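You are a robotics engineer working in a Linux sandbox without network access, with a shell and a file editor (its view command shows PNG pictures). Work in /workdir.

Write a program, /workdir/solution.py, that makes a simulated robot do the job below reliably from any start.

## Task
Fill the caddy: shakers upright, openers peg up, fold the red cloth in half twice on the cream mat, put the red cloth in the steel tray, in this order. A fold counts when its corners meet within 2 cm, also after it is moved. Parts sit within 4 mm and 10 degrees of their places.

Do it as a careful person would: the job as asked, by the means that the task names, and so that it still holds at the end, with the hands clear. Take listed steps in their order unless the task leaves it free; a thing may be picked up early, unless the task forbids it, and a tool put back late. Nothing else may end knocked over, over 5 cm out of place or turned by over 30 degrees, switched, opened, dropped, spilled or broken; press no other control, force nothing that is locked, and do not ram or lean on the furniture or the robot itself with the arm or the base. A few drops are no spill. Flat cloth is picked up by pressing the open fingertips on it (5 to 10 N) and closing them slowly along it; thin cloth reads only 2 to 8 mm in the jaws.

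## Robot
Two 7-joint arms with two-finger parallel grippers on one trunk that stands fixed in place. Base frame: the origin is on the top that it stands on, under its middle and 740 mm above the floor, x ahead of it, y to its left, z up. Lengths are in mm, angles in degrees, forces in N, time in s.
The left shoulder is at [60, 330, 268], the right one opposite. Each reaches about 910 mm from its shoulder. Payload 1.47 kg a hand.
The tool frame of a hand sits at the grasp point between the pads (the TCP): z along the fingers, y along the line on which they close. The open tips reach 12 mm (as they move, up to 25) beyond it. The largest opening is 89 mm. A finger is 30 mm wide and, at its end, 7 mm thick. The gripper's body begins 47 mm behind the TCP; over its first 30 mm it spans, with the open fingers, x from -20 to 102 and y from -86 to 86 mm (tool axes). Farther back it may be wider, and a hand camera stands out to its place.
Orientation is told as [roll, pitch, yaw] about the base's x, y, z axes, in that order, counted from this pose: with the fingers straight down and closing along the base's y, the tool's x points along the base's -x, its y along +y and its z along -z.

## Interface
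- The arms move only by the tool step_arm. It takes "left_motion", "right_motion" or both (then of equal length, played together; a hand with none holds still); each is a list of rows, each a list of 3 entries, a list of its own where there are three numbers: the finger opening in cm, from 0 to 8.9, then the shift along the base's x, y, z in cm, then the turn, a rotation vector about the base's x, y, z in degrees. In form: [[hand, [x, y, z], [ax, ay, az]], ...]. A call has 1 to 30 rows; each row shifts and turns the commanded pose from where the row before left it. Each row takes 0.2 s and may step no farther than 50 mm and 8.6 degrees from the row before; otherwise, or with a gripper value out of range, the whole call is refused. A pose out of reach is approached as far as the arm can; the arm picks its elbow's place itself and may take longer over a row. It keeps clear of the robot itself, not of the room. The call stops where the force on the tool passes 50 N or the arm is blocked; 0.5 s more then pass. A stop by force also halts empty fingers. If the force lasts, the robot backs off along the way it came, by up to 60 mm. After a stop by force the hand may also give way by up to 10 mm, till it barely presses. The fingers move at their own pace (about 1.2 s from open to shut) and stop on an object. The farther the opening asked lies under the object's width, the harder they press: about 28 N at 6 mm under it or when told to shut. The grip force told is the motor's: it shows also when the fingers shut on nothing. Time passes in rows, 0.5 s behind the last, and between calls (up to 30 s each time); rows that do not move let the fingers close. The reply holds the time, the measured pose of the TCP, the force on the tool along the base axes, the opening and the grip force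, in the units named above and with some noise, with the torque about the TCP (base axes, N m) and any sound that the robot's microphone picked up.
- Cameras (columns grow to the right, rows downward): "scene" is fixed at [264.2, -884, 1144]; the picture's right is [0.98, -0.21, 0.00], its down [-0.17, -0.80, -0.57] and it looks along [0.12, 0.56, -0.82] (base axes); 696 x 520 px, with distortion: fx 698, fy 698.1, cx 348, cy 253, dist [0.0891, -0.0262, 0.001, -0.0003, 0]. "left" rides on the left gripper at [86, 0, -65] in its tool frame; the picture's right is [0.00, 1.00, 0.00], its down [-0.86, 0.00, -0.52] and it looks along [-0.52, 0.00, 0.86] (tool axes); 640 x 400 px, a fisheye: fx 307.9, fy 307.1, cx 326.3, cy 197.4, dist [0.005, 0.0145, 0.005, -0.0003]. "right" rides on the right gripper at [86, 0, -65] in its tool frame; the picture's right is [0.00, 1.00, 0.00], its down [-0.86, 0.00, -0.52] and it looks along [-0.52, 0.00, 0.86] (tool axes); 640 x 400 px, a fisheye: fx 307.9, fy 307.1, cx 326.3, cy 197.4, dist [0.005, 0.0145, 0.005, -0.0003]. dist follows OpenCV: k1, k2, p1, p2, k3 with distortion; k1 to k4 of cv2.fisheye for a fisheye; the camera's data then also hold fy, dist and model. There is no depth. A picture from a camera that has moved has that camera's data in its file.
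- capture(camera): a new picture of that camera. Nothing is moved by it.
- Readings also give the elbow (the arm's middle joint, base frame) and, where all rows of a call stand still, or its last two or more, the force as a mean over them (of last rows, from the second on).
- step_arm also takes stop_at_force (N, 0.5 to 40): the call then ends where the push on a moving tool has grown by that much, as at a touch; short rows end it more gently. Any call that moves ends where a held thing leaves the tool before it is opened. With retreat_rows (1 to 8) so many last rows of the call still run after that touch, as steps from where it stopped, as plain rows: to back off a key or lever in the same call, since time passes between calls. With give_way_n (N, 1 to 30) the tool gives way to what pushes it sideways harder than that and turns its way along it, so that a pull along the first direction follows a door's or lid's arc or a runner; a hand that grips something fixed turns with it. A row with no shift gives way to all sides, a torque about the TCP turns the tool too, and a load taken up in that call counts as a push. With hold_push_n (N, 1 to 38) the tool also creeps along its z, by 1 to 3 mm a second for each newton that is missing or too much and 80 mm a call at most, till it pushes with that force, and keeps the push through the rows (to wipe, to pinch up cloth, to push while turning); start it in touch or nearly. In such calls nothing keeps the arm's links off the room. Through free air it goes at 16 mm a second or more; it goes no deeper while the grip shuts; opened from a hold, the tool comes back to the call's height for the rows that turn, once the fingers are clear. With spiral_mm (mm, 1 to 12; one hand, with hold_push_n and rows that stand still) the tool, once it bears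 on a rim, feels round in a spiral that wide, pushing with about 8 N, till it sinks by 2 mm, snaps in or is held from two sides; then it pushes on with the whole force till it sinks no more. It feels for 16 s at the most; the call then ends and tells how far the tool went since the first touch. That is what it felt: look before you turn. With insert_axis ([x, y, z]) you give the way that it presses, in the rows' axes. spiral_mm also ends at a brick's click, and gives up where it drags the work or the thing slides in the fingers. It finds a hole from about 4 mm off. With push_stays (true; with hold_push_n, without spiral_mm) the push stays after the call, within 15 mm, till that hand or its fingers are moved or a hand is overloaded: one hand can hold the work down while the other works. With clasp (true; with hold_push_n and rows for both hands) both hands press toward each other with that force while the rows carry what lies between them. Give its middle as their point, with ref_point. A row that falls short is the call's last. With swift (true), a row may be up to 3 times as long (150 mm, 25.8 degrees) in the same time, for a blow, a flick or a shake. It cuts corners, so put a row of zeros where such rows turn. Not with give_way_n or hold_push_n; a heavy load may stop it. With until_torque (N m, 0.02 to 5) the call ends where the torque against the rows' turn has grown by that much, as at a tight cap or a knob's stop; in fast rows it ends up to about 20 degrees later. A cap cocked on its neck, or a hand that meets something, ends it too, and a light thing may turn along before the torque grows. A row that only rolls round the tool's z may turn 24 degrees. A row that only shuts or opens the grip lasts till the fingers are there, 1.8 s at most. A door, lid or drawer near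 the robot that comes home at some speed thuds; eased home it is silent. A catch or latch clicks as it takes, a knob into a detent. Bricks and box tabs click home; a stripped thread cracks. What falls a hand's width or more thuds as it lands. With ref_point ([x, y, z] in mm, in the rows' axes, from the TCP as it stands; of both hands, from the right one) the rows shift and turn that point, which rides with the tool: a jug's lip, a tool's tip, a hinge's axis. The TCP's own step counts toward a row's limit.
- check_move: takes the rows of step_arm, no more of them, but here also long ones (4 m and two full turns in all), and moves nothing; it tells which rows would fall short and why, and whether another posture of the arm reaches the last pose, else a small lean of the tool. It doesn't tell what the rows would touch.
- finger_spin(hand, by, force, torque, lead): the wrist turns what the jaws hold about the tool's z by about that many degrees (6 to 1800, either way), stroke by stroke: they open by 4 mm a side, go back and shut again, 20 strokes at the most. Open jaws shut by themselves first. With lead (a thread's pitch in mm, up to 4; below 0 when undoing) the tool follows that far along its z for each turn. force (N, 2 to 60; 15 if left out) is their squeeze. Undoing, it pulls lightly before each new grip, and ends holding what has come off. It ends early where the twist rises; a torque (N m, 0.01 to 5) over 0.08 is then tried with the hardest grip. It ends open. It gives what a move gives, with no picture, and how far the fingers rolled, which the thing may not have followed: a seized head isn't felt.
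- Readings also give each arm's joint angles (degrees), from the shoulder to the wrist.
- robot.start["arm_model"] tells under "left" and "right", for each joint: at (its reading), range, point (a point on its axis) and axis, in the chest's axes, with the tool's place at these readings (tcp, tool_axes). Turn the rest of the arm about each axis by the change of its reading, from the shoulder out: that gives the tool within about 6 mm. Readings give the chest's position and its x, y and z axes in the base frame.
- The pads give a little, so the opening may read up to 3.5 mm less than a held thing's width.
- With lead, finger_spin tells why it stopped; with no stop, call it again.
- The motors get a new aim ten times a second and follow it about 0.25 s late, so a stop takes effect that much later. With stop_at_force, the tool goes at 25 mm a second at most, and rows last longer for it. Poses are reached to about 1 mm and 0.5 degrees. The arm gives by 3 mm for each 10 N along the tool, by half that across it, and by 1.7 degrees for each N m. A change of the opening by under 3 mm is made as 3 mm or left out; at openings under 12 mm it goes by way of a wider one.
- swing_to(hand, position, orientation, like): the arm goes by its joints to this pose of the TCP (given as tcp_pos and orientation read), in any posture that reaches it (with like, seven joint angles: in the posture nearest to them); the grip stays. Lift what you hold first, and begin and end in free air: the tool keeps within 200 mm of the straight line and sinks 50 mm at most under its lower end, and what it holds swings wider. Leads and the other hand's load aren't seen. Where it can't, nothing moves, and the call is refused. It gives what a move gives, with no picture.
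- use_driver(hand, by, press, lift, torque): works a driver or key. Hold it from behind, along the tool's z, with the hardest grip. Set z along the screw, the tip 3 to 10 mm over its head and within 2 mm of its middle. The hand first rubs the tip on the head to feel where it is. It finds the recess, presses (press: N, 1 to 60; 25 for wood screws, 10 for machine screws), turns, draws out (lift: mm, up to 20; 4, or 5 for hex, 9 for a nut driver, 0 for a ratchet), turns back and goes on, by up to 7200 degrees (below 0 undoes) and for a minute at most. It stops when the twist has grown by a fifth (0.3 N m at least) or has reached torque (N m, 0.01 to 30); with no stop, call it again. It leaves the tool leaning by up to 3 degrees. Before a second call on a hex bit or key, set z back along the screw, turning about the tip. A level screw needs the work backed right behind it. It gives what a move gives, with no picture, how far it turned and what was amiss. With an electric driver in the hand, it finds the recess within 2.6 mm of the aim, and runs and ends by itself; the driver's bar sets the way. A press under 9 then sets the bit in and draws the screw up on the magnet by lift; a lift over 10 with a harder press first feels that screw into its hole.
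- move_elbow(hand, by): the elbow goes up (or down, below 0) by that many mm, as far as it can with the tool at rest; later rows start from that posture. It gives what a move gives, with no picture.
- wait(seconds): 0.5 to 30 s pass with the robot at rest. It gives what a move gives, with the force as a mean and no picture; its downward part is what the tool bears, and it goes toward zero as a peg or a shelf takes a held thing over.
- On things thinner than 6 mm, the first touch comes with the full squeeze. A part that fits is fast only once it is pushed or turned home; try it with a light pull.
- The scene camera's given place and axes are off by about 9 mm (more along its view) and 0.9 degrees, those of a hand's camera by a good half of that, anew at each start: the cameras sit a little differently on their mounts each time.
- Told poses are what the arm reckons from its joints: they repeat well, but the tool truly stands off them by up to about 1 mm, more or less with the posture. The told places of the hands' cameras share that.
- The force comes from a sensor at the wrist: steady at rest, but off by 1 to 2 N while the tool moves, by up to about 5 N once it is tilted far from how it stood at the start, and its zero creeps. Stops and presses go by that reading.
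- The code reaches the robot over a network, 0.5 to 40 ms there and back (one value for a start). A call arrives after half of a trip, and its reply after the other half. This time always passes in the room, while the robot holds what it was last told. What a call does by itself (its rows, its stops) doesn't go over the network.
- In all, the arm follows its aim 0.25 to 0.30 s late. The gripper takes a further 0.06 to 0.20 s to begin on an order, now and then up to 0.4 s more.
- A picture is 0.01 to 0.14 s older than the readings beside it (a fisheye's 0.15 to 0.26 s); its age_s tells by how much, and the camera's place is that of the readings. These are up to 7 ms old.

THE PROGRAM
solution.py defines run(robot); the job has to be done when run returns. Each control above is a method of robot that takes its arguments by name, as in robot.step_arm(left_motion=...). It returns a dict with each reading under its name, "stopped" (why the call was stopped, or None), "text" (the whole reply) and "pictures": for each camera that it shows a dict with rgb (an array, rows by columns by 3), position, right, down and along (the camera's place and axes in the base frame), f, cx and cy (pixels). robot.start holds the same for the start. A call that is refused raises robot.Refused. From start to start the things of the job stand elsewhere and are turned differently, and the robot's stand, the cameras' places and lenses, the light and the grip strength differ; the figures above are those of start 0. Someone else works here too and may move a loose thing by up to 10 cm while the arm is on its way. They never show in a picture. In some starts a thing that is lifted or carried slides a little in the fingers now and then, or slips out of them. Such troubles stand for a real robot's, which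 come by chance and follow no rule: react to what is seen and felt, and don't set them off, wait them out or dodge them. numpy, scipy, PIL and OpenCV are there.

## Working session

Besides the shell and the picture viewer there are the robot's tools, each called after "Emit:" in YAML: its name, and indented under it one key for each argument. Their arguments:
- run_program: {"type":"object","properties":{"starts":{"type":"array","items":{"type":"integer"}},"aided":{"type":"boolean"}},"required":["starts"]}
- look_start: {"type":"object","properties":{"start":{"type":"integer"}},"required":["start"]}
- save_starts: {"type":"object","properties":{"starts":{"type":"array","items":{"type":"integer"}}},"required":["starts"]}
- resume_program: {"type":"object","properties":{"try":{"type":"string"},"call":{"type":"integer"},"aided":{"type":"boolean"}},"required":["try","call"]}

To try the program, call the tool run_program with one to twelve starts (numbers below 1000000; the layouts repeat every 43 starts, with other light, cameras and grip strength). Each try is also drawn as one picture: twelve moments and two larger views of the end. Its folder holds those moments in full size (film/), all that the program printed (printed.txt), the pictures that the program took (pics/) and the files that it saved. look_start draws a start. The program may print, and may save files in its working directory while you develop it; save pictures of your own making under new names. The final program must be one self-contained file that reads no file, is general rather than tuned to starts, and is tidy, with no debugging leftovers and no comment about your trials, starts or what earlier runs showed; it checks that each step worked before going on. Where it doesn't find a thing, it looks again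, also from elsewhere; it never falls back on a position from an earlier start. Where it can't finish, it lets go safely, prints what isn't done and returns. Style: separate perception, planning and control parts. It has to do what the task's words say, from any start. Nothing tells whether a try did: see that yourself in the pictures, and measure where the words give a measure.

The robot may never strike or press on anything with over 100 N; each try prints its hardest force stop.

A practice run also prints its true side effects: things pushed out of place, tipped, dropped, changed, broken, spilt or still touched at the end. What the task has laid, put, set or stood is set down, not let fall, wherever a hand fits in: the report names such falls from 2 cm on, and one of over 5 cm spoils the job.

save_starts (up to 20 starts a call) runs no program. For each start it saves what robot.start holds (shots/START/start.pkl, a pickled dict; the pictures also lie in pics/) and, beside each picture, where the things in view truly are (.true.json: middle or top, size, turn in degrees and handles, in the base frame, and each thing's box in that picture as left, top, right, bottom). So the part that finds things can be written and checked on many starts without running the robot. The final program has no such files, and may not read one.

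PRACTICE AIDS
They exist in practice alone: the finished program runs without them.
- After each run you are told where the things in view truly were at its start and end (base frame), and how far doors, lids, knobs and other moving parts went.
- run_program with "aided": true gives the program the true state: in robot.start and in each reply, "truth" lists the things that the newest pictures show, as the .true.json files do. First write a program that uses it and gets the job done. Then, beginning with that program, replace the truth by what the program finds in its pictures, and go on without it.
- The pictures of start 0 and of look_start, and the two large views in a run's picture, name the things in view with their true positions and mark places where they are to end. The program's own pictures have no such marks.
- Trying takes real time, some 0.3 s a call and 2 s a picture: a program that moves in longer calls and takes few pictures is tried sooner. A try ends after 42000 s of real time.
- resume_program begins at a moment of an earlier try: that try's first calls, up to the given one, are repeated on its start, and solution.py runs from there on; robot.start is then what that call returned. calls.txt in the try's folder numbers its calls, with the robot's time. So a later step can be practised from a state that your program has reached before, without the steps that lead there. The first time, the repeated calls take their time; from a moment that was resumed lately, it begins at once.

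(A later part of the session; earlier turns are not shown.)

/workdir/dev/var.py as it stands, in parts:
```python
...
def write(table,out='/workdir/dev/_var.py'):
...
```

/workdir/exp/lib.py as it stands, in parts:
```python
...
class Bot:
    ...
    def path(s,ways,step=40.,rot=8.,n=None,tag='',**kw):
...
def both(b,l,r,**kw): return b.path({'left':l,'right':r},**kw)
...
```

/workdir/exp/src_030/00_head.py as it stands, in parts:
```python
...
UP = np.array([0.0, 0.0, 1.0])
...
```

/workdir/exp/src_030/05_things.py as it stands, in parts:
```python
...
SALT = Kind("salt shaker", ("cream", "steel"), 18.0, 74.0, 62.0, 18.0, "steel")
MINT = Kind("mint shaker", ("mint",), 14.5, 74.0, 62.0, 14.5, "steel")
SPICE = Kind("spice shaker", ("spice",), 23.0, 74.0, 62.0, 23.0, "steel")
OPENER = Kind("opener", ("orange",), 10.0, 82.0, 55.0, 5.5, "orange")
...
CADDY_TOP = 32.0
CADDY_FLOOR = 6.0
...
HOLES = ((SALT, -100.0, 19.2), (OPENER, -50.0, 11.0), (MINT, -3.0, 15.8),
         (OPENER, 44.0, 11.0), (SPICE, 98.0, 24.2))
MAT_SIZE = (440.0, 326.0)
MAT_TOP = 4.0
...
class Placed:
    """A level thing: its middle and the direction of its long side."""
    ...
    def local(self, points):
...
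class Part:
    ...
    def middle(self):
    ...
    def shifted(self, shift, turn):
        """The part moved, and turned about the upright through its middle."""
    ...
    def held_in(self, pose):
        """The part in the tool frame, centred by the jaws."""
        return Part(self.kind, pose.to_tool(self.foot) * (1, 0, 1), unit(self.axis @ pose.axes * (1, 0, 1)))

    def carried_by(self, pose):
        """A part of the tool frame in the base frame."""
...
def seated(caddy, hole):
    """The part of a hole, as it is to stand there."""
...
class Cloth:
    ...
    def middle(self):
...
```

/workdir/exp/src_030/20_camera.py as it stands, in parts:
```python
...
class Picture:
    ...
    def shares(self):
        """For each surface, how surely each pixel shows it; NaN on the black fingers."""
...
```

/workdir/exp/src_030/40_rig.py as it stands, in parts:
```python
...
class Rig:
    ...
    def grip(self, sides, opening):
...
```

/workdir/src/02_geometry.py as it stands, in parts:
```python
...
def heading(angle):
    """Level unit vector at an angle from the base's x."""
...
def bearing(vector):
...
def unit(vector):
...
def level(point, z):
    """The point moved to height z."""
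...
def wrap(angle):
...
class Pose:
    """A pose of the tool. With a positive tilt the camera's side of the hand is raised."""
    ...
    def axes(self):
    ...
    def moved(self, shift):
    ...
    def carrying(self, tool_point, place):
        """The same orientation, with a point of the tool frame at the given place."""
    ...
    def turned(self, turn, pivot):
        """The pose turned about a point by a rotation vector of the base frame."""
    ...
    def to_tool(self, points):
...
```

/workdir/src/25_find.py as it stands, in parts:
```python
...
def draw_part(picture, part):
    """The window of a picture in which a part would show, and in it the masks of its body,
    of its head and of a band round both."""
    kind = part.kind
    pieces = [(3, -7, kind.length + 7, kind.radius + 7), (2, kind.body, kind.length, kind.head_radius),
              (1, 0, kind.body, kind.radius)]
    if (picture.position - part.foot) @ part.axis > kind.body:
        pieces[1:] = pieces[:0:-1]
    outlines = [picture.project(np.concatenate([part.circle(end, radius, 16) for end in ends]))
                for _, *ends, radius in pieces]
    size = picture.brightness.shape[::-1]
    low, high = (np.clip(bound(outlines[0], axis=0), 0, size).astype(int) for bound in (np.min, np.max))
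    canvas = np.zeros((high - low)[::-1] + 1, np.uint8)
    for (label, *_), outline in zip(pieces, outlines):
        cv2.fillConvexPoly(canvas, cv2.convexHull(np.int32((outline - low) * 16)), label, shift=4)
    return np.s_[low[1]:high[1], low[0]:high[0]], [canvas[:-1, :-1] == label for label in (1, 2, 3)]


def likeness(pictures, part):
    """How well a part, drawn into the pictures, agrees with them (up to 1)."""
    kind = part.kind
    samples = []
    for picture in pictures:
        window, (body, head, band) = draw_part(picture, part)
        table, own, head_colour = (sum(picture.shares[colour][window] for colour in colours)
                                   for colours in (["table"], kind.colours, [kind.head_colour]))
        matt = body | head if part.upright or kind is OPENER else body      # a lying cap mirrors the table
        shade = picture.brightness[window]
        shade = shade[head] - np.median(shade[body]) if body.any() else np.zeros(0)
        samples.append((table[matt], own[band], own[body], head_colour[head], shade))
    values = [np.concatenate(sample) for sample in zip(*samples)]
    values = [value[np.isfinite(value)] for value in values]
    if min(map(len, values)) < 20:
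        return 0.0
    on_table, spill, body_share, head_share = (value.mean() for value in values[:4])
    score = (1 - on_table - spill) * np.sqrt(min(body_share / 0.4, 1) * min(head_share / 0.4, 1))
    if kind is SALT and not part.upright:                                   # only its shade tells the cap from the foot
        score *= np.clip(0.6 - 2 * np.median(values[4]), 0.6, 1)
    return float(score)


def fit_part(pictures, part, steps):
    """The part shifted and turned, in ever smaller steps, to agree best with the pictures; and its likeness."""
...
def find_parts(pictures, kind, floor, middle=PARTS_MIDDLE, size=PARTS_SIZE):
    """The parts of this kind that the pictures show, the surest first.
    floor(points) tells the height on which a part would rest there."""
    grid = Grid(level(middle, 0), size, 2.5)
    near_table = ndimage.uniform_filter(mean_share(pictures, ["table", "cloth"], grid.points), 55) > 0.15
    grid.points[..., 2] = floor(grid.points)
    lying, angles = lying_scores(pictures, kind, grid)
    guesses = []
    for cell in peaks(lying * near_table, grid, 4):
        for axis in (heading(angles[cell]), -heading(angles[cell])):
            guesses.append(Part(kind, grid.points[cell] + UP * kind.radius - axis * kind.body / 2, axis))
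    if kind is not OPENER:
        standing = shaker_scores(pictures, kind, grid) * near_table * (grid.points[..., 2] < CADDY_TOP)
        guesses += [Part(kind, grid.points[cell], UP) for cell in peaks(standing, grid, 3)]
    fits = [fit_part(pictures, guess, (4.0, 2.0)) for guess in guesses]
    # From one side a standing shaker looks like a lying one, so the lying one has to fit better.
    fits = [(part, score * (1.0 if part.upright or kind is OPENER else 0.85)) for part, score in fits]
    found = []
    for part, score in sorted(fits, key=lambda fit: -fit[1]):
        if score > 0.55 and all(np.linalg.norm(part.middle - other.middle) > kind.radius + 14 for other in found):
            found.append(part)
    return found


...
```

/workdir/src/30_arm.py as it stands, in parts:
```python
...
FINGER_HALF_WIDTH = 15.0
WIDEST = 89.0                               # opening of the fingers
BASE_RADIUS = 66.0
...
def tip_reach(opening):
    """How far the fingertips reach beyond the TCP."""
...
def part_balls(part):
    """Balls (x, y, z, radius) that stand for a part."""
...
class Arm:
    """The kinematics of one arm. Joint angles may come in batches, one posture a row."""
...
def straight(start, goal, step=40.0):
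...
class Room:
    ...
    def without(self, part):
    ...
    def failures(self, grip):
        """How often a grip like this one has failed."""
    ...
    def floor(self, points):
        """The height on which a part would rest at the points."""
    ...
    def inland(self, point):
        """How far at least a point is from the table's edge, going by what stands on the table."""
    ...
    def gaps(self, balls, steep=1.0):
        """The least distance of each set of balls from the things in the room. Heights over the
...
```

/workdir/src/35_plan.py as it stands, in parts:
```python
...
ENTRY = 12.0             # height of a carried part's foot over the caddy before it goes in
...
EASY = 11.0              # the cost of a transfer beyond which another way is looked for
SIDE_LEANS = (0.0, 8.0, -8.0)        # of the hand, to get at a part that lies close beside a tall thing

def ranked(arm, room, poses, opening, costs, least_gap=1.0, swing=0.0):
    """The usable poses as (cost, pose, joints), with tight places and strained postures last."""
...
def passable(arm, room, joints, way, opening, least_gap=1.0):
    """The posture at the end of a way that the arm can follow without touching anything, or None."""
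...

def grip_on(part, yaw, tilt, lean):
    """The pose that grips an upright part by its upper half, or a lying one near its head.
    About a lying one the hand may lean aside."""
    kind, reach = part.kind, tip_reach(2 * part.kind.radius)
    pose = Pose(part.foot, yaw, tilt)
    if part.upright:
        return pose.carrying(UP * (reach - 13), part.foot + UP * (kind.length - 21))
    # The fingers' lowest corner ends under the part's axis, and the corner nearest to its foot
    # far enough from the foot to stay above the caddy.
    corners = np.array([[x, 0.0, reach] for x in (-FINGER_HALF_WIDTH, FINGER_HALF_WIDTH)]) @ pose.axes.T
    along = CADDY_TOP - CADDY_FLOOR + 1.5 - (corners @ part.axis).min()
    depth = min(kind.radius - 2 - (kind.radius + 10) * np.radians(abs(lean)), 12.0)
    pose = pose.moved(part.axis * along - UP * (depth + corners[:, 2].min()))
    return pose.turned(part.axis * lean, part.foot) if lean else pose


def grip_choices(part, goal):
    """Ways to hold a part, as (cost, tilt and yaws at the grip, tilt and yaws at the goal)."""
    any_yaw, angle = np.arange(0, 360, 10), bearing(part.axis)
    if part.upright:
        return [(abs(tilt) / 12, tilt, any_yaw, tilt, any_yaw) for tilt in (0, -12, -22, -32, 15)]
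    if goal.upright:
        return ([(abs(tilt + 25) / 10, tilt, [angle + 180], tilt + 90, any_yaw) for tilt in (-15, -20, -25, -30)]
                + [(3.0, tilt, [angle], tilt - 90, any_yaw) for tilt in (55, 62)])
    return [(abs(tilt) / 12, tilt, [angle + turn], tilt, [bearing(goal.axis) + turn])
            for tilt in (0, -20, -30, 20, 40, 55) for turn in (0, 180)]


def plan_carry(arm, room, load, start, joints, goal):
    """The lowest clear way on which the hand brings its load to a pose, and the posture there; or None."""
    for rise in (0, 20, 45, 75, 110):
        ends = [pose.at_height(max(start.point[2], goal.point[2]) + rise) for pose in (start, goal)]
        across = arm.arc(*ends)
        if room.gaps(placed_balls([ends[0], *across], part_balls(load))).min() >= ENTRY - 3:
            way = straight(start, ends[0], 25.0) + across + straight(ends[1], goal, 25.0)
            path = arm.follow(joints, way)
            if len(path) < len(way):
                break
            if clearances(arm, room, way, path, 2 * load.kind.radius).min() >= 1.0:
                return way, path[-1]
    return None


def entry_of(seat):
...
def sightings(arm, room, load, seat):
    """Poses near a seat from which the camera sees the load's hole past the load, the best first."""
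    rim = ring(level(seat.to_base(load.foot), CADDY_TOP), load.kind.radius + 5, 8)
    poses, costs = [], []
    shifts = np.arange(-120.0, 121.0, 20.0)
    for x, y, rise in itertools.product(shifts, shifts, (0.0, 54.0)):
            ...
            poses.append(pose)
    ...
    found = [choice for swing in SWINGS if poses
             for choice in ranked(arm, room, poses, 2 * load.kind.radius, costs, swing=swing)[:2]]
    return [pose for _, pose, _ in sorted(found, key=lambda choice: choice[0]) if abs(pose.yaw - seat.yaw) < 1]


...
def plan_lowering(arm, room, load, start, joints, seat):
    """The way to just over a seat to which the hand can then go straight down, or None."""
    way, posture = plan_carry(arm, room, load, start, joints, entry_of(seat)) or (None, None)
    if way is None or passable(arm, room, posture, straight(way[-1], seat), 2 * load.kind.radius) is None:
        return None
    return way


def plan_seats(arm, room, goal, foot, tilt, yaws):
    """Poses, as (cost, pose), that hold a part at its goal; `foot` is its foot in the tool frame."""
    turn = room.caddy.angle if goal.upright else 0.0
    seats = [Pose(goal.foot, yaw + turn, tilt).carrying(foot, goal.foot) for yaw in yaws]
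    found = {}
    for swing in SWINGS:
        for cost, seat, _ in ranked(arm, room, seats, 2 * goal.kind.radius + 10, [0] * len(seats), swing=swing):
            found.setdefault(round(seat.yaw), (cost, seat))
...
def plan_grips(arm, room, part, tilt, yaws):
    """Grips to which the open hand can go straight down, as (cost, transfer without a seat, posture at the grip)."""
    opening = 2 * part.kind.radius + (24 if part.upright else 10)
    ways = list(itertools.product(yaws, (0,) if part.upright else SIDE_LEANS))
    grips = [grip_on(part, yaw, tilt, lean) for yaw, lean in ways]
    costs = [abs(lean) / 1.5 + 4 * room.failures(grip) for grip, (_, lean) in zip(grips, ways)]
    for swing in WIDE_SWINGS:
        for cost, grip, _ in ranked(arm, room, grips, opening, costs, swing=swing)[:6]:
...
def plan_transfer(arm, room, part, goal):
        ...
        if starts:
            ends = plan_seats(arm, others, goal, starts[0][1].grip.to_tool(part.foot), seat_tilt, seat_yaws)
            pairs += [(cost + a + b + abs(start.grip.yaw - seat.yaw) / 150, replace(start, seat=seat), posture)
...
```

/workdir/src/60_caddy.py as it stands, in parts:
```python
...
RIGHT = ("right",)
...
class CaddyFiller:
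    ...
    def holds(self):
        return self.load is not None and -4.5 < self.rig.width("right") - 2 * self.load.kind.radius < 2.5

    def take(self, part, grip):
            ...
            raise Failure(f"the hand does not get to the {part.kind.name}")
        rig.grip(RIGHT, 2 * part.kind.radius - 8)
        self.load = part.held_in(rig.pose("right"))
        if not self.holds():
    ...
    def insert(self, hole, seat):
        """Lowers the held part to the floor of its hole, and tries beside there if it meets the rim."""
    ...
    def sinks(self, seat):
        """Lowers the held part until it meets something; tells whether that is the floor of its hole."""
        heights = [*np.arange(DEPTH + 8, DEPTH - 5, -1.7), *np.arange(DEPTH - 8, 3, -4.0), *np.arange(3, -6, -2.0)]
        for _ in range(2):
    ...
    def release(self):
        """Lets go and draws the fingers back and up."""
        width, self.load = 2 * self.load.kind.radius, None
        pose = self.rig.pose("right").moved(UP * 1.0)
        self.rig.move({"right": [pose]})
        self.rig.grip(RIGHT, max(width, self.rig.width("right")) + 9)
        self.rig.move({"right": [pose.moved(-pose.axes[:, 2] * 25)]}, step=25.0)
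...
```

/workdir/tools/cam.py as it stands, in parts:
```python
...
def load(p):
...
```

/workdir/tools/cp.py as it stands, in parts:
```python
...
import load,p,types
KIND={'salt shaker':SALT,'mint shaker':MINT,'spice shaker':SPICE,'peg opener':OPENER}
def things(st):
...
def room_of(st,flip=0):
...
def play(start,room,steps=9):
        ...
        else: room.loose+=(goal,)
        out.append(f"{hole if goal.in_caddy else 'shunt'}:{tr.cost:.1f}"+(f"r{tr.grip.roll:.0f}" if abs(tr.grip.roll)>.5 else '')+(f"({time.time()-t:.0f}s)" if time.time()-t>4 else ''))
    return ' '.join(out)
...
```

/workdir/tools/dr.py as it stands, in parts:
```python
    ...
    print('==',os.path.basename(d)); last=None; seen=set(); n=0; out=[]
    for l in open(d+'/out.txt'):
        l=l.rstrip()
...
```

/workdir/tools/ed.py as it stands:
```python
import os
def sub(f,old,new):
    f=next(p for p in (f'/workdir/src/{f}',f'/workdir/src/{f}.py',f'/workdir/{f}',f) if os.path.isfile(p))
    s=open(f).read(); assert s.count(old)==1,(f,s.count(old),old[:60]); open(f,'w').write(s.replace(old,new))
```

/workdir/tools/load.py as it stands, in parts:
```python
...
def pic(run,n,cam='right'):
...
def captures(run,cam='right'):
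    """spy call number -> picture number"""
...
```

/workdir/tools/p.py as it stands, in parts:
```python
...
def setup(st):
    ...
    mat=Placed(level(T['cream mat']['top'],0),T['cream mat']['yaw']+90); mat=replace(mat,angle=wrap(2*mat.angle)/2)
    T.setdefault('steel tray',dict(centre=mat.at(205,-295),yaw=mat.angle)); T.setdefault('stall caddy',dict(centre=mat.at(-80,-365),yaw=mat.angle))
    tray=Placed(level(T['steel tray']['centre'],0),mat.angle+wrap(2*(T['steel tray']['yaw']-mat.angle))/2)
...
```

View /workdir/view/m.png

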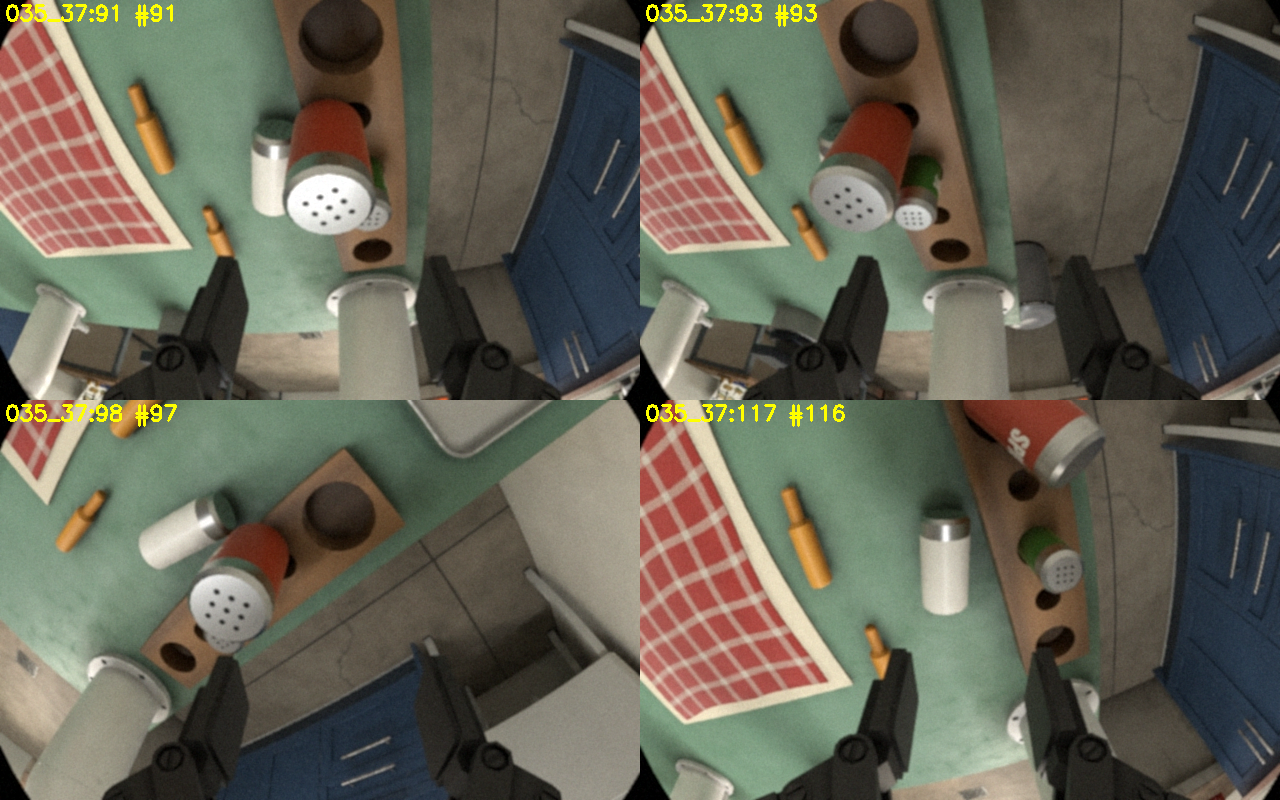

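```bash
cd /workdir; cat > tools/ly.py <<'E'
# accuracy of fit_part on lying shakers: ly.py RUN...
import sys; sys.path.insert(0,'/workdir/tools')
from load import *
import load
KIND={'salt shaker':SALT,'mint shaker':MINT,'spice shaker':SPICE}
def mount_of(run):
    f=f'/workdir/runs/{run}/mount.pkl'; return pickle.load(open(f,'rb'))
def cases(runs):
    out=[]
    for r in runs:
      for d in sorted(glob.glob(f'/workdir/runs/{r}_start*')):
        run=os.path.basename(d); c=captures(run); seen=set()
        for n,name,kw,rep in pickle.load(open(d+'/log.pkl','rb')):
            if name!='capture' or n not in c: continue
            tcp=np.array(rep['right_tcp_pos'])
            for t in rep.get('truth') or []:
                if t['name'] in KIND and t['tilt']>85:
                    m=np.array(t['centre'],float)
                    if np.linalg.norm((tcp-m)[:2])<30 and tcp[2]<175:
                        key=(t['name'],tuple((m/10).round()),tcp[2]>120,round(rep['right_orientation'][1]/10))
                        if key not in seen: seen.add(key); out.append((run,n,c[n],t,tcp[2],rep['right_orientation'][1]))
    return out
if __name__=='__main__':
  for run,n,k,t,z,tilt in cases(sys.argv[1:]):
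    kind=KIND[t['name']]; p=pic(run,k); m=np.array(t['centre'],float)
    ps=[Part(kind,m-ax*kind.length/2,ax) for ax in (heading(t['yaw']+90),heading(t['yaw']-90))]
    true=max(ps,key=lambda q:likeness([p],q)); res=[]
    for sh,tu in (((3,3,0),4),((-3,-3,0),-4)):
        f,s=fit_part([p],true.shifted(np.array(sh,float),tu),(4.,2.,1.,.5)); e=f.middle-m
        res.append(f"({e@true.axis:.1f},{e@np.cross(UP,true.axis):.1f},{wrap(bearing(f.axis)-bearing(true.axis)):.0f}) {s:.2f}")
    print(run[4:],n,kind.name[:5],round(z),round(tilt),'true %.2f/%.2f'%tuple(likeness([p],q) for q in ps),*res)
E
python3 tools/ly.py 034 035
```

```text
Traceback (most recent call last):
  File "/workdir/tools/ly.py", line 24, in <module>
    for run,n,k,t,z,tilt in cases(sys.argv[1:]):
                            ~~~~~^^^^^^^^^^^^^^
  File "/workdir/tools/ly.py", line 15, in cases
    tcp=np.array(rep['right_tcp_pos'])
                 ~~~^^^^^^^^^^^^^^^^^
KeyError: 'right_tcp_pos'
```

```bash
cd /workdir; python3 - <<'E'
import sys; sys.path.insert(0,'tools')
from ed import sub
sub('tools/ly.py',"""            if name!='capture' or n not in c: continue
            tcp=np.array(rep['right_tcp_pos'])
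""","""            if 'right_tcp_pos' in rep: last=rep
            if name!='capture' or n not in c: continue
            rep=dict(last,truth=rep.get('truth')); tcp=np.array(rep['right_tcp_pos'])
""")
E
python3 tools/ly.py 034 035
```

```text
start21 110 spice 165 -25 true 0.91/0.07 (-0.6,-0.4,0) 0.92 (-1.4,-0.5,0) 0.92
start21 112 spice 62 -25 true 0.39/0.10 (-5.3,-0.0,2) 0.40 (-3.7,-0.4,2) 0.40
start21 189 salt  164 -32 true 0.56/0.92 (1.2,0.3,0) 0.93 (1.8,0.1,0) 0.94
start21 216 salt  59 -30 true 0.34/0.50 (-10.8,0.5,1) 0.65 (-10.7,0.6,0) 0.65
start37 139 mint  165 -15 true 0.01/0.85 (0.3,-0.7,1) 0.87 (-0.6,-0.8,0) 0.87
start37 141 mint  58 -15 true 0.01/0.63 (-14.3,-0.1,3) 0.66 (-11.7,-0.1,2) 0.66
start37 166 mint  166 -15 true 0.01/0.82 (-2.2,-0.2,1) 0.85 (-1.6,-0.4,1) 0.85
start37 193 mint  166 -15 true 0.01/0.87 (-1.7,-0.1,1) 0.89 (-0.8,-0.6,0) 0.89
start37 195 mint  56 -14 true 0.01/0.62 (-15.3,-0.1,2) 0.67 (-4.7,-0.3,0) 0.66
start37 343 mint  165 -15 true 0.01/0.83 (-0.2,-1.2,0) 0.85 (-1.6,-0.9,1) 0.85
start37 345 mint  57 -15 true 0.01/0.61 (-17.3,-0.4,2) 0.63 (-4.7,-0.1,0) 0.64
start37 368 mint  164 -15 true 0.01/0.83 (-3.2,-0.7,1) 0.88 (-3.1,-0.4,1) 0.88
start37 370 mint  58 -15 true 0.01/0.63 (-5.2,-0.4,2) 0.67 (-5.1,-0.7,1) 0.68
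start37 393 mint  164 -15 true 0.01/0.83 (-3.2,-0.7,0) 0.88 (-2.1,-0.9,0) 0.87
start37 395 mint  58 -15 true 0.01/0.62 (-16.3,-0.2,2) 0.65 (-4.6,0.4,0) 0.66
start37 419 mint  57 -15 true 0.01/0.62 (-15.2,-0.6,3) 0.66 (-5.6,-0.2,2) 0.66
start0 139 salt  165 -30 true 0.90/0.47 (1.5,-1.2,-1) 0.96 (1.4,-1.0,0) 0.96
start0 141 salt  59 -30 true 0.64/0.23 (-15.6,-0.9,-1) 0.90 (-15.2,-0.7,-1) 0.89
start0 161 spice 164 -30 true 0.08/0.98 (1.8,-0.7,-1) 1.00 (1.9,-1.0,0) 1.00
start0 163 spice 62 -30 true 0.01/0.12 (-11.6,0.0,-4) 0.15 (-17.3,0.4,-5) 0.15
start12 187 spice 165 -29 true 0.87/0.05 (1.1,-1.9,1) 0.90 (0.7,-1.4,1) 0.90
start12 189 spice 63 -30 true 0.10/0.00 (-18.8,-8.1,15) 0.13 (-3.3,-2.7,4) 0.11
start14 96 spice 165 -25 true 0.73/0.03 (-3.4,-0.1,0) 0.80 (-3.3,0.0,1) 0.80
start14 98 spice 63 -25 true 0.26/0.13 (-19.4,-2.0,10) 0.45 (-26.9,-1.8,10) 0.49
start14 119 spice 165 -25 true 0.74/0.03 (-3.4,-0.6,0) 0.81 (-3.3,-0.5,0) 0.81
start14 121 spice 63 -25 true 0.27/0.14 (-23.0,-0.3,9) 0.48 (-27.9,-1.9,8) 0.52
start21 96 spice 165 -25 true 0.04/0.90 (-1.3,-1.1,-1) 0.93 (-1.4,-1.3,-1) 0.92
start21 98 spice 63 -25 true 0.00/0.34 (-17.2,-0.6,-4) 0.51 (-27.9,-0.4,-5) 0.56
start31 45 salt  166 55 true 0.52/0.91 (-0.6,-1.3,0) 0.95 (-0.8,-1.4,0) 0.94
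start31 47 salt  57 55 true 0.53/0.93 (-0.1,-0.6,0) 0.95 (-0.3,-0.6,0) 0.95
start31 71 salt  164 -30 true 0.69/0.35 (-7.1,-2.2,0) 0.97 (-9.1,-2.3,-1) 0.97
start31 73 salt  59 -30 true 0.59/0.23 (-23.9,-2.6,2) 0.94 (-25.1,-0.7,-3) 0.94
start31 91 salt  165 55 true 0.93/0.53 (-1.0,-0.5,0) 0.94 (-1.0,-0.9,1) 0.94
start31 93 salt  57 55 true 0.96/0.55 (-0.0,-0.4,0) 0.96 (-0.0,-0.4,0) 0.96
start37 116 salt  164 0 true 0.47/0.67 (-6.3,-0.3,0) 0.84 (-6.1,-0.5,-1) 0.84
start37 118 salt  55 0 true 0.38/0.57 (-13.3,-1.3,-2) 0.77 (-13.8,-1.5,-2) 0.77
start39 47 spice 165 55 true 0.06/0.85 (1.2,-0.4,4) 0.86 (0.8,-1.2,-1) 0.86
start39 49 spice 93 55 true 0.06/0.91 (1.7,-1.4,0) 0.95 (1.8,-1.2,-1) 0.95
start39 141 mint  150 65 true 0.67/0.93 (-7.2,0.5,-4) 0.96 (-6.3,-0.1,-3) 0.96
start42 106 mint  165 -25 true 0.74/0.01 (-10.5,-1.5,-1) 0.83 (-8.7,-1.5,-2) 0.83
start42 108 mint  56 -25 true 0.67/0.02 (-17.7,2.8,-4) 0.88 (-18.8,3.1,-3) 0.89
start42 130 mint  164 0 true 0.79/0.01 (-1.8,-1.9,0) 0.89 (-1.6,-2.1,0) 0.90
start42 132 mint  52 0 true 0.65/0.02 (-1.1,-1.7,1) 0.71 (-0.6,-1.6,0) 0.71
start42 216 mint  166 0 true 0.01/0.85 (-0.6,-1.0,0) 0.91 (-0.6,-1.1,0) 0.91
start42 218 mint  54 0 true 0.18/0.61 (-0.6,-2.0,0) 0.68 (0.1,-1.6,-1) 0.68
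start42 228 mint  164 -25 true 0.01/0.81 (-2.4,-1.6,0) 0.89 (-2.3,-1.6,0) 0.89
start42 230 mint  55 -25 true 0.24/0.60 (-12.2,0.4,4) 0.66 (-13.8,0.5,4) 0.66
start42 248 mint  166 -25 true 0.01/0.80 (-2.8,-1.7,0) 0.90 (-2.7,-1.5,0) 0.91
start42 250 mint  56 -25 true 0.24/0.61 (-12.1,-1.1,0) 0.67 (-10.7,-1.3,0) 0.67
```

```bash
cd /workdir; python3 - <<'E'
import sys; sys.path.insert(0,'tools')
from ed import sub
sub('src/25_find.py','''    of its head and of a band round both."""''','''    of its head and of a band round both. The end of a lying cap is left out: it mirrors the table."""''')
sub('src/25_find.py','''    if (picture.position - part.foot) @ part.axis > kind.body:
        pieces[1:] = pieces[:0:-1]
''','''    ahead = (picture.position - part.foot) @ part.axis
    if ahead > kind.body:
        pieces[1:] = pieces[:0:-1]
    if ahead > kind.length and kind is not OPENER and not part.upright:
        pieces.append((0, kind.length, kind.length, kind.head_radius))
''')
sub('src/25_find.py','''        table, own, head_colour = (sum(picture.shares[colour][window] for colour in colours)
                                   for colours in (["table"], kind.colours, [kind.head_colour]))
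        matt = body | head if part.upright or kind is OPENER else body      # a lying cap mirrors the table
''','''        ground = ["table"] if kind is OPENER else ["table", "wood"]
        table, own, head_colour = (sum(picture.shares[colour][window] for colour in colours)
                                   for colours in (ground, kind.colours, [kind.head_colour]))
        matt = body | head if part.upright or kind is OPENER else body
''')
E
python3 tools/ly.py 034 035 | awk 'NR<8 || NR>16'
```

```text
start21 110 spice 165 -25 true 0.98/0.07 (1.7,0.2,0) 0.98 (2.6,-0.8,-2) 0.98
start21 112 spice 62 -25 true 0.37/0.10 (-4.3,-0.2,2) 0.39 (-6.7,-0.1,3) 0.39
start21 189 salt  164 -32 true 0.56/0.92 (1.2,0.3,0) 0.93 (1.8,0.1,0) 0.94
start21 216 salt  59 -30 true 0.34/0.69 (-5.8,0.7,0) 0.74 (-5.6,0.5,0) 0.74
start37 139 mint  165 -15 true 0.01/0.92 (1.8,-1.0,0) 0.94 (1.8,-0.2,2) 0.94
start37 141 mint  58 -15 true 0.01/0.89 (0.3,0.3,2) 0.90 (0.2,0.7,2) 0.89
start37 166 mint  166 -15 true 0.01/0.93 (0.8,-0.1,1) 0.95 (0.8,-0.3,1) 0.95
start0 139 salt  165 -30 true 0.89/0.47 (1.5,-1.2,-1) 0.95 (1.4,-1.0,0) 0.95
start0 141 salt  59 -30 true 0.88/0.23 (-2.0,-1.2,0) 0.92 (-2.1,-1.5,0) 0.92
start0 161 spice 164 -30 true 0.08/0.96 (3.3,-1.1,0) 0.98 (3.1,-1.5,0) 0.99
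start0 163 spice 62 -30 true 0.01/0.19 (-9.1,-0.1,-4) 0.21 (-8.9,-0.2,-3) 0.21
start12 187 spice 165 -29 true 0.94/0.05 (3.7,-1.7,1) 0.98 (3.7,-1.8,1) 0.98
start12 189 spice 63 -30 true 0.15/0.00 (-2.6,-5.1,10) 0.18 (-0.8,-3.6,6) 0.18
start14 96 spice 165 -25 true 0.98/0.03 (-1.4,0.1,2) 0.98 (-1.4,-0.6,-2) 0.98
start14 98 spice 63 -25 true 0.43/0.11 (-5.9,-1.1,2) 0.54 (-6.0,-1.0,2) 0.54
start14 119 spice 165 -25 true 0.98/0.03 (-0.4,0.2,0) 0.98 (-0.9,-0.7,-2) 0.98
start14 121 spice 63 -25 true 0.46/0.12 (-5.9,-1.1,2) 0.56 (-5.5,-1.0,1) 0.57
start21 96 spice 165 -25 true 0.04/0.98 (2.2,-1.8,-2) 0.98 (2.1,-0.9,0) 0.98
start21 98 spice 63 -25 true 0.00/0.51 (-9.2,-1.6,-3) 0.61 (-10.0,-1.7,-3) 0.61
start31 45 salt  166 55 true 0.52/0.91 (-0.6,-1.3,0) 0.95 (-0.8,-1.4,0) 0.94
start31 47 salt  57 55 true 0.52/0.93 (-0.1,-0.6,0) 0.95 (-0.3,-0.6,0) 0.95
start31 71 salt  164 -30 true 0.85/0.35 (-2.7,-2.4,-1) 0.97 (-2.9,-2.2,-1) 0.97
start31 73 salt  59 -30 true 0.63/0.23 (2.1,-4.2,-6) 0.88 (-6.7,3.5,11) 0.87
start31 91 salt  165 55 true 0.93/0.53 (-1.0,-0.5,0) 0.94 (-1.0,-0.9,1) 0.94
start31 93 salt  57 55 true 0.96/0.55 (-0.0,-0.4,0) 0.96 (-0.0,-0.4,0) 0.96
start37 116 salt  164 0 true 0.46/0.85 (-1.3,-0.5,-1) 0.90 (-1.6,-0.3,-1) 0.90
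start37 118 salt  55 0 true 0.37/0.82 (-2.8,-1.1,0) 0.88 (-2.8,-1.1,0) 0.88
start39 47 spice 165 55 true 0.06/0.84 (1.2,-0.4,3) 0.85 (0.8,-1.2,-1) 0.85
start39 49 spice 93 55 true 0.06/0.91 (1.7,-0.9,-1) 0.94 (1.8,-1.2,-1) 0.94
start39 141 mint  150 65 true 0.67/0.92 (-2.9,-1.2,0) 0.94 (2.7,-1.3,0) 0.94
start42 106 mint  165 -25 true 0.75/0.01 (-2.3,-1.4,0) 0.82 (-3.0,-1.4,0) 0.83
start42 108 mint  56 -25 true 0.80/0.02 (-7.8,5.7,6) 0.85 (-5.0,-0.4,-4) 0.83
start42 130 mint  164 0 true 0.79/0.01 (-1.8,-1.9,0) 0.89 (-1.6,-2.1,0) 0.90
start42 132 mint  52 0 true 0.74/0.02 (3.2,-1.5,0) 0.82 (3.0,-1.7,0) 0.82
start42 216 mint  166 0 true 0.01/0.86 (2.4,-1.3,0) 0.93 (2.2,-1.0,0) 0.93
start42 218 mint  54 0 true 0.18/0.65 (4.4,-1.6,0) 0.75 (5.3,-1.3,0) 0.75
start42 228 mint  164 -25 true 0.01/0.87 (2.1,-1.4,0) 0.94 (1.8,-1.4,0) 0.94
start42 230 mint  55 -25 true 0.23/0.74 (2.4,-0.1,3) 0.77 (4.2,-1.9,-1) 0.79
start42 248 mint  166 -25 true 0.01/0.87 (0.5,-1.3,0) 0.94 (0.7,-1.3,0) 0.94
start42 250 mint  56 -25 true 0.24/0.74 (3.4,-0.0,4) 0.78 (4.8,-1.5,0) 0.79
```

```bash
cd /workdir; python3 - <<'E'
import sys; sys.path.insert(0,'tools')
from ed import sub
sub('src/05_things.py','''        """The part in the tool frame, centred by the jaws."""
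        return Part(self.kind, pose.to_tool(self.foot) * (1, 0, 1), unit(self.axis @ pose.axes * (1, 0, 1)))
''','''        """The part in the tool frame, centred and squared by the jaws."""
        axis = self.axis @ pose.axes
        axis = unit(axis * ((0, 1, 0) if abs(axis[1]) > 0.7 else (1, 0, 1)))
        return Part(self.kind, pose.to_tool(self.middle) * (1, 0, 1) - axis * self.kind.length / 2, axis)

    @property
    def width(self):
        """Of a part in the tool frame: how far apart it keeps the jaws."""
        return self.kind.length if abs(self.axis[1]) > 0.7 else 2 * self.kind.radius
''')
s=open('src/35_plan.py').read()
a=s.index('def grip_on('); b=s.index('def grip_choices(')
s=s[:a]+'''def finger_corners(pose, width):
    """From the TCP to the corners of the fingers' ends, in the base's axes."""
    return np.array([[x, 0.0, tip_reach(width)] for x in (-FINGER_HALF_WIDTH, FINGER_HALF_WIDTH)]) @ pose.axes.T


def side_grip(part, pose, lean):
    """The pose, moved to grip a lying part near its head and leant aside about it."""
    # The fingers' lowest corner ends under the part's axis, and the corner nearest to its foot
    # far enough from the foot to stay above the caddy.
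    radius = part.kind.radius
    corners = finger_corners(pose, 2 * radius)
    along = CADDY_TOP - CADDY_FLOOR + 1.5 - (corners @ part.axis).min()
    depth = min(radius - 2 - (radius + 10) * np.radians(abs(lean)), 12.0)
    pose = replace(pose, point=part.foot + part.axis * along - UP * (depth + corners[:, 2].min()))
    return pose.turned(part.axis * lean, part.foot) if lean else pose


def end_grip(part, pose, aside):
    """The pose, moved to grip a lying part by its two ends, `aside` from the fingers' middle."""
    corners = finger_corners(pose, part.kind.length)
    shift = heading(pose.yaw) * aside - level(corners.mean(axis=0), corners[:, 2].min() + part.kind.radius - 2)
    return replace(pose, point=part.middle + shift)


def grips_on(part, yaw, tilt):
    """The poses of this yaw and tilt that grip a part, as (cost, pose). An upright one is held by its upper half."""
    kind, pose = part.kind, Pose(part.foot, yaw, tilt)
    if part.upright:
        return [(0.0, pose.carrying(UP * (tip_reach(2 * kind.radius) - 13), part.foot + UP * (kind.length - 21)))]
    if abs(heading(yaw) @ part.axis) < 0.5:
        return [(3 + abs(aside) / 4, end_grip(part, pose, aside)) for aside in (0.0, 7.0, -7.0)]
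    return [(abs(lean) / 1.5, side_grip(part, pose, lean)) for lean in SIDE_LEANS]


'''+s[b:]
open('src/35_plan.py','w').write(s)
sub('src/35_plan.py','''            for tilt in (0, -20, -30, 20, 40, 55) for turn in (0, 180)]''',
'''            for turn, tilts in ((0, SIDE_TILTS), (180, SIDE_TILTS), (90, END_TILTS), (270, END_TILTS))
            for tilt in tilts if turn % 180 == 0 or abs(tilt) <= 2 * part.kind.radius]''')
sub('src/35_plan.py','''SIDE_LEANS =''','''SIDE_TILTS = (0, -20, -30, 20, 40, 55)      # of the hand on a lying part, held by its sides or by its ends
END_TILTS = (0, -15, -28, -40, 15, 28)
SIDE_LEANS =''')
sub('src/35_plan.py','''path, 2 * load.kind.radius).min()''','''path, load.width).min()''')
sub('src/35_plan.py','''ranked(arm, room, poses, 2 * load.kind.radius, costs''','''ranked(arm, room, poses, load.width, costs''')
sub('src/35_plan.py','''    way, posture = plan_carry(arm, room, load, start, joints, entry_of(seat)) or (None, None)
    if way is None or passable(arm, room, posture, straight(way[-1], seat), 2 * load.kind.radius) is None:''',
'''    if room.gaps(part_balls(load.carried_by(entry_of(seat).moved(-UP * (ENTRY - 2))))) < 0:
        return None
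    way, posture = plan_carry(arm, room, load, start, joints, entry_of(seat)) or (None, None)
    if way is None or passable(arm, room, posture, straight(way[-1], seat), load.width) is None:''')
sub('src/35_plan.py','''def plan_seats(arm, room, goal, foot, tilt, yaws):
    """Poses, as (cost, pose), that hold a part at its goal; `foot` is its foot in the tool frame."""''','''def plan_seats(arm, room, goal, load, tilt, yaws):
    """Poses, as (cost, pose), that hold the load at its goal."""''')
sub('src/35_plan.py','''.carrying(foot, goal.foot) for yaw in yaws]''','''.carrying(load.foot, goal.foot) for yaw in yaws]''')
sub('src/35_plan.py','''seats, 2 * goal.kind.radius + 10,''','''seats, min(load.width + 10, WIDEST),''')
sub('src/35_plan.py','''    opening = 2 * part.kind.radius + (24 if part.upright else 10)
    ways = list(itertools.product(yaws, (0,) if part.upright else SIDE_LEANS))
    grips = [grip_on(part, yaw, tilt, lean) for yaw, lean in ways]
    costs = [abs(lean) / 1.5 + 4 * room.failures(grip) for grip, (_, lean) in zip(grips, ways)]
''','''    costs, grips = zip(*[(cost + 4 * room.failures(grip), grip) for yaw in yaws for cost, grip in grips_on(part, yaw, tilt)])
    width = part.held_in(grips[0]).width
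    opening = min(width + (24 if part.upright or width == part.kind.length else 10), WIDEST)
''')
sub('src/35_plan.py','''goal, starts[0][1].grip.to_tool(part.foot), seat_tilt''','''goal, part.held_in(starts[0][1].grip), seat_tilt''')
sub('src/60_caddy.py','''self.rig.width("right") - 2 * self.load.kind.radius <''','''self.rig.width("right") - self.load.width <''')
sub('src/60_caddy.py','''        rig.grip(RIGHT, 2 * part.kind.radius - 8)
''','''        rig.grip(RIGHT, part.held_in(grip).width - 8)
''')
sub('src/60_caddy.py','''        width, self.load = 2 * self.load.kind.radius, None''','''        width, self.load = self.load.width, None''')
sub('src/60_caddy.py','''max(width, self.rig.width("right")) + 9)''','''min(max(width, self.rig.width("right")) + 9, WIDEST))''')
E
cat > tools/fall.py <<'E'
# planner on fallen parts: fall.py SEED0 SEED1
import sys,time; sys.path.insert(0,'/workdir/tools')
from cp import *
def free(room,part,arm):
    b=part_balls(part); r=replace(room,mat=None,wall=None)
    g=r.gaps(b+(0,0,0.3,0),steep=50.)
    return g>=0 and (np.linalg.norm((b[:,:3]-arm.shoulder)[:,:2],axis=1)-4).min()>BASE_RADIUS
def case(seed):
    rng=np.random.default_rng(seed); st=int(rng.integers(43)); start,room=room_of(st); arm=Arm(start,'right')
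    holes=sorted(range(5),key=lambda h:(HOLES[h][0] is OPENER,np.linalg.norm(seated(room.caddy,h).foot-arm.shoulder)))
    k=int(rng.integers(5))
    for h in holes[:k+1]:
        part=next(q for q in room.loose if q.kind is HOLES[h][0]); room=room.without(part)
    room.filled=frozenset(holes[:k]); goal=seated(room.caddy,holes[k]).foot; kind=part.kind
    while True:
        m=part.middle+rng.uniform(0,.6)*(goal-part.middle)+rng.normal(0,40,3); ax=heading(rng.uniform(0,360))
        if room.caddy.local(m)[1]*room.caddy.local(room.mat.middle)[1]>0 and room.inland(m)>-40: break
    for d in np.arange(0,120,1.):
        for a in rng.permutation(12)*30:
            c=level(m+heading(a)*d,0); z=MAT_TOP*(abs(room.mat.local(c))<np.array(MAT_SIZE)/2).all()
            q=Part(kind,level(c,z+kind.radius)-ax*kind.length/2,ax)
            if free(room,q,arm): room.loose+=(q,); return st,start,room,q,d
if __name__=='__main__':
  seeds=[a for a in sys.argv[1:] if '=' not in a]
  for a in sys.argv[1:]:
    if '=' in a: exec(a,load.G)
  for seed in (range(int(seeds[0]),int(seeds[1])) if len(seeds)==2 else map(int,seeds)):
    st,start,room,q,d=case(seed); t=time.time()
    print(seed,f'L{st}',q.kind.name[:5],q.middle[:2].round(),round(bearing(q.axis)),'touch' if d else '',play(start,room),f'{time.time()-t:.0f}s',flush=True)
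E
export OMP_NUM_THREADS=1 OPENBLAS_NUM_THREADS=1; (timeout 560 python3 tools/fall.py 0 50 > /tmp/c1 & timeout 560 python3 tools/fall.py 50 100 > /tmp/c2; wait); cat /tmp/c1 /tmp/c2 | wc -l;  cat /tmp/c1 /tmp/c2 | grep -c shunt; cat /tmp/c1 /tmp/c2 | grep "FAIL\|:1[2-9]\|:2[0-9]" | cut -c1-200
```

```text
100
38
8 L30 mint  [ 202. -287.] 87 touch 4:0.1 1:6.5 3:6.5 FAIL the hand cannot get at the mint shaker[array([ 202., -287.])] 9s
14 L6 opene [ 356. -354.] -163 touch shunt:23.5r-10(16s) 1:6.2 18s
18 L38 mint  [ 421. -285.] -157 touch 4:2.9 shunt:17.8(4s) 2:6.6 1:7.0 3:8.2 12s
19 L25 spice [ 522. -278.] -101 touch 1:8.8 shunt:13.0(5s) 4:3.1 3:5.2 12s
23 L1 opene [ 249. -261.] -53 touch 1:8.7 shunt:14.1(9s) 3:6.3 12s
24 L16 mint  [ 242. -268.] -104 touch 4:1.1 1:7.5(11s) 3:6.4(13s) shunt:12.4(5s) 2:6.1 33s
25 L21 salt  [ 162. -310.] -165 touch 2:3.3 4:1.1 1:7.7(12s) 3:7.3(17s) FAIL the hand cannot get at the salt shaker[array([ 162., -310.])] 47s
33 L37 spice [ 456. -278.] 129  4:14.2r14(5s) 1:7.7 3:6.9 9s
36 L16 salt  [ 233. -284.] -176  2:3.8 4:1.1 1:7.2(5s) shunt:17.8(12s) 0:5.1 3:6.5 25s
37 L6 opene [ 202. -275.] 162  3:8.4 shunt:14.9(10s) 1:6.2 16s
49 L1 mint  [ 392. -285.] 5 touch 4:4.3 shunt:12.4(4s) 2:4.0 1:9.9 3:8.4 11s
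50 L33 opene [ 265. -272.] -127 touch 1:8.1 shunt:13.1 3:6.5 8s
53 L32 salt  [ 182. -292.] -120  2:1.2 4:0.1 shunt:18.6(10s) 0:5.6 1:7.3 3:7.2 20s
58 L21 mint  [ 259. -332.] -168 touch 4:1.1 shunt:25.1(15s) 2:4.3 1:8.7 3:7.3 23s
59 L33 spice [ 459. -294.] 58 touch shunt:15.3(12s) 4:3.5 1:7.7 3:7.2 17s
61 L18 mint  [ 261. -322.] -1 touch 4:0.5 1:8.6 shunt:17.5(12s) 2:7.8 3:6.8 21s
62 L19 opene [ 343. -366.] -27 touch 1:6.3 shunt:18.5(12s) 3:9.9 14s
66 L40 opene [ 404. -231.] 37 touch shunt:15.1(9s) 3:6.1 10s
68 L20 spice [ 484. -328.] -111 touch 1:10.1(7s) shunt:14.2(22s) 4:2.3 3:7.3 32s
69 L2 spice [ 477. -361.] -66 touch shunt:12.0(5s) 4:3.4 1:8.7 3:6.9 10s
71 L40 mint  [ 381. -235.] 16 touch 4:3.6 1:5.3(5s) shunt:8.8(6s) shunt:17.5(11s) 2:9.5 3:6.1 27s
77 L2 opene [ 332. -324.] 140 touch 1:7.5 shunt:14.4r-8(17s) 3:6.4 22s
82 L30 opene [ 413. -260.] -22 touch shunt:18.9(13s) 3:6.1 15s
91 L31 mint  [ 172. -292.] -34 touch 4:0.1 1:5.1(6s) shunt:9.2(9s) 3:6.2 FAIL the hand cannot get at the mint shaker[array([ 172., -292.])] 20s
96 L35 opene [ 159. -275.] -113 touch 1:9.6 FAIL the hand cannot get at the opener[array([ 159., -275.])] 15s
97 L5 opene [ 200. -304.] -91  1:8.0 FAIL the hand cannot get at the opener[array([ 200., -304.])] 13s
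```

```bash
cd /workdir; python3 - <<'E'
import sys; sys.path.insert(0,'tools')
from ed import sub
sub('src/25_find.py',''' * near_table * (grid.points[..., 2] < CADDY_TOP)
''',''' * near_table
''')
sub('src/25_find.py','''        if score > 0.55 and all(np.linalg.norm(part.middle - other.middle) > kind.radius + 14 for other in found):''',
'''        rests = not part.upright or abs(floor(part.foot) - part.foot[2]) < 10
        if score > 0.55 and rests and all(np.linalg.norm(part.middle - other.middle) > kind.radius + 14 for other in found):''')
sub('src/35_plan.py','''SIDE_TILTS = (0, -20, -30, 20, 40, 55)      #''','''SIDE_TILTS = (0, -20, -30, -38, 20, 40, 55)      #''')
sub('src/60_caddy.py','''*np.arange(3, -6, -2.0)]''','''*np.arange(3, -14, -2.0)]''')
E
cat > tools/fp.py <<'E'
# find_parts on the pictures of each "look again": fp.py RUN...
import sys,re; sys.path.insert(0,'/workdir/tools')
from load import *
import load
KIND={'salt shaker':SALT,'mint shaker':MINT,'spice shaker':SPICE,'peg opener':OPENER}
for r in sys.argv[1:]:
  for d in sorted(glob.glob(f'/workdir/runs/{r}*')):
    run=os.path.basename(d); c=captures(run); log={n:rep for n,name,kw,rep in pickle.load(open(d+'/log.pkl','rb'))}
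    ns=[]; done=set(); st=int(run.split('start')[1])
    import p as P; _,room0,_,_=P.setup(st%43)
    for l in open(d+'/out.txt'):
        if l.startswith(('Looking','A part')): ns=[]
        elif m:=re.match(r'#(\d+) capture',l): ns.append(int(m[1]))
        elif l.startswith('  check') and 3<=len(ns)<=6:
            T={}
            for n in ns:
                by={}
                for t in log[n].get('truth') or []: by.setdefault(t['name'],[]).append(t)
                for k,v in by.items():
                    if len(v)>=len(T.get(k,[])): T[k]=v
            room=replace(room0,caddy=Placed(level(T['stall caddy'][0]['centre'],32),T['stall caddy'][0]['yaw']))
            ps=None
            for name,kind in KIND.items():
                for t in T.get(name,[]):
                    m=np.array(t['centre'],float); key=(name,tuple((m/8).round()))
                    if key in done or (t['tilt']<5 and 41<m[2]<49): continue
                    done.add(key)
                    if t['tilt']<5 and m[2]<40 and len(done)<6 or (kind is OPENER and m[2]<12 and len(done)<6): continue
                    ps=ps or [pic(run,c[n]) for n in ns]
                    f=find_parts(ps,kind,room.floor)[:1+(kind is OPENER)]
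                    e=min([np.linalg.norm(q.middle-m) for q in f],default=99)
                    print(run[4:],ns[-1],name[:5],m,t['tilt'],'ERR' if e>6 else 'ok',round(e,1),[(q.middle.round().tolist(),q.upright) for q in f] if e>6 else '',flush=True)
E
export OMP_NUM_THREADS=1 OPENBLAS_NUM_THREADS=1; (timeout 560 python3 tools/fp.py 035_start0 035_start1 035_start2 034_start21 > /tmp/c1 & timeout 560 python3 tools/fp.py 035_start3 035_start4 035_start5 035_start7 034_start37 > /tmp/c2; wait); cat /tmp/c1 /tmp/c2 | grep -c ok; cat /tmp/c1 /tmp/c2 | grep "ERR\| 69\.\]"
```

```text
49
start0 48 salt  [ 237. -249.   18.] 90 ERR 59.2 [([293.0, -246.0, 37.0], np.True_)]
start0 91 salt  [ 180. -228.   18.] 90 ERR 99 []
start22 106 salt  [ 323. -307.   37.] 0 ERR 99 []
start21 177 salt  [ 180. -218.   18.] 90 ERR 99 []
start31 130 mint  [ 286. -309.   69.] 0 ok 1.8 
start37 87 spice [ 348. -318.   69.] 0 ok 0.7 
start37 139 spice [ 396. -347.   52.] 54 ERR 7.0 [([402.0, -347.0, 55.0], np.False_)]
start39 259 peg o [ 346. -349.   48.] 9 ERR 10.8 [([303.0, -220.0, 10.0], np.False_), ([351.0, -341.0, 42.0], np.False_)]
start5 91 mint  [ 247. -374.   69.] 0 ok 3.4 
```

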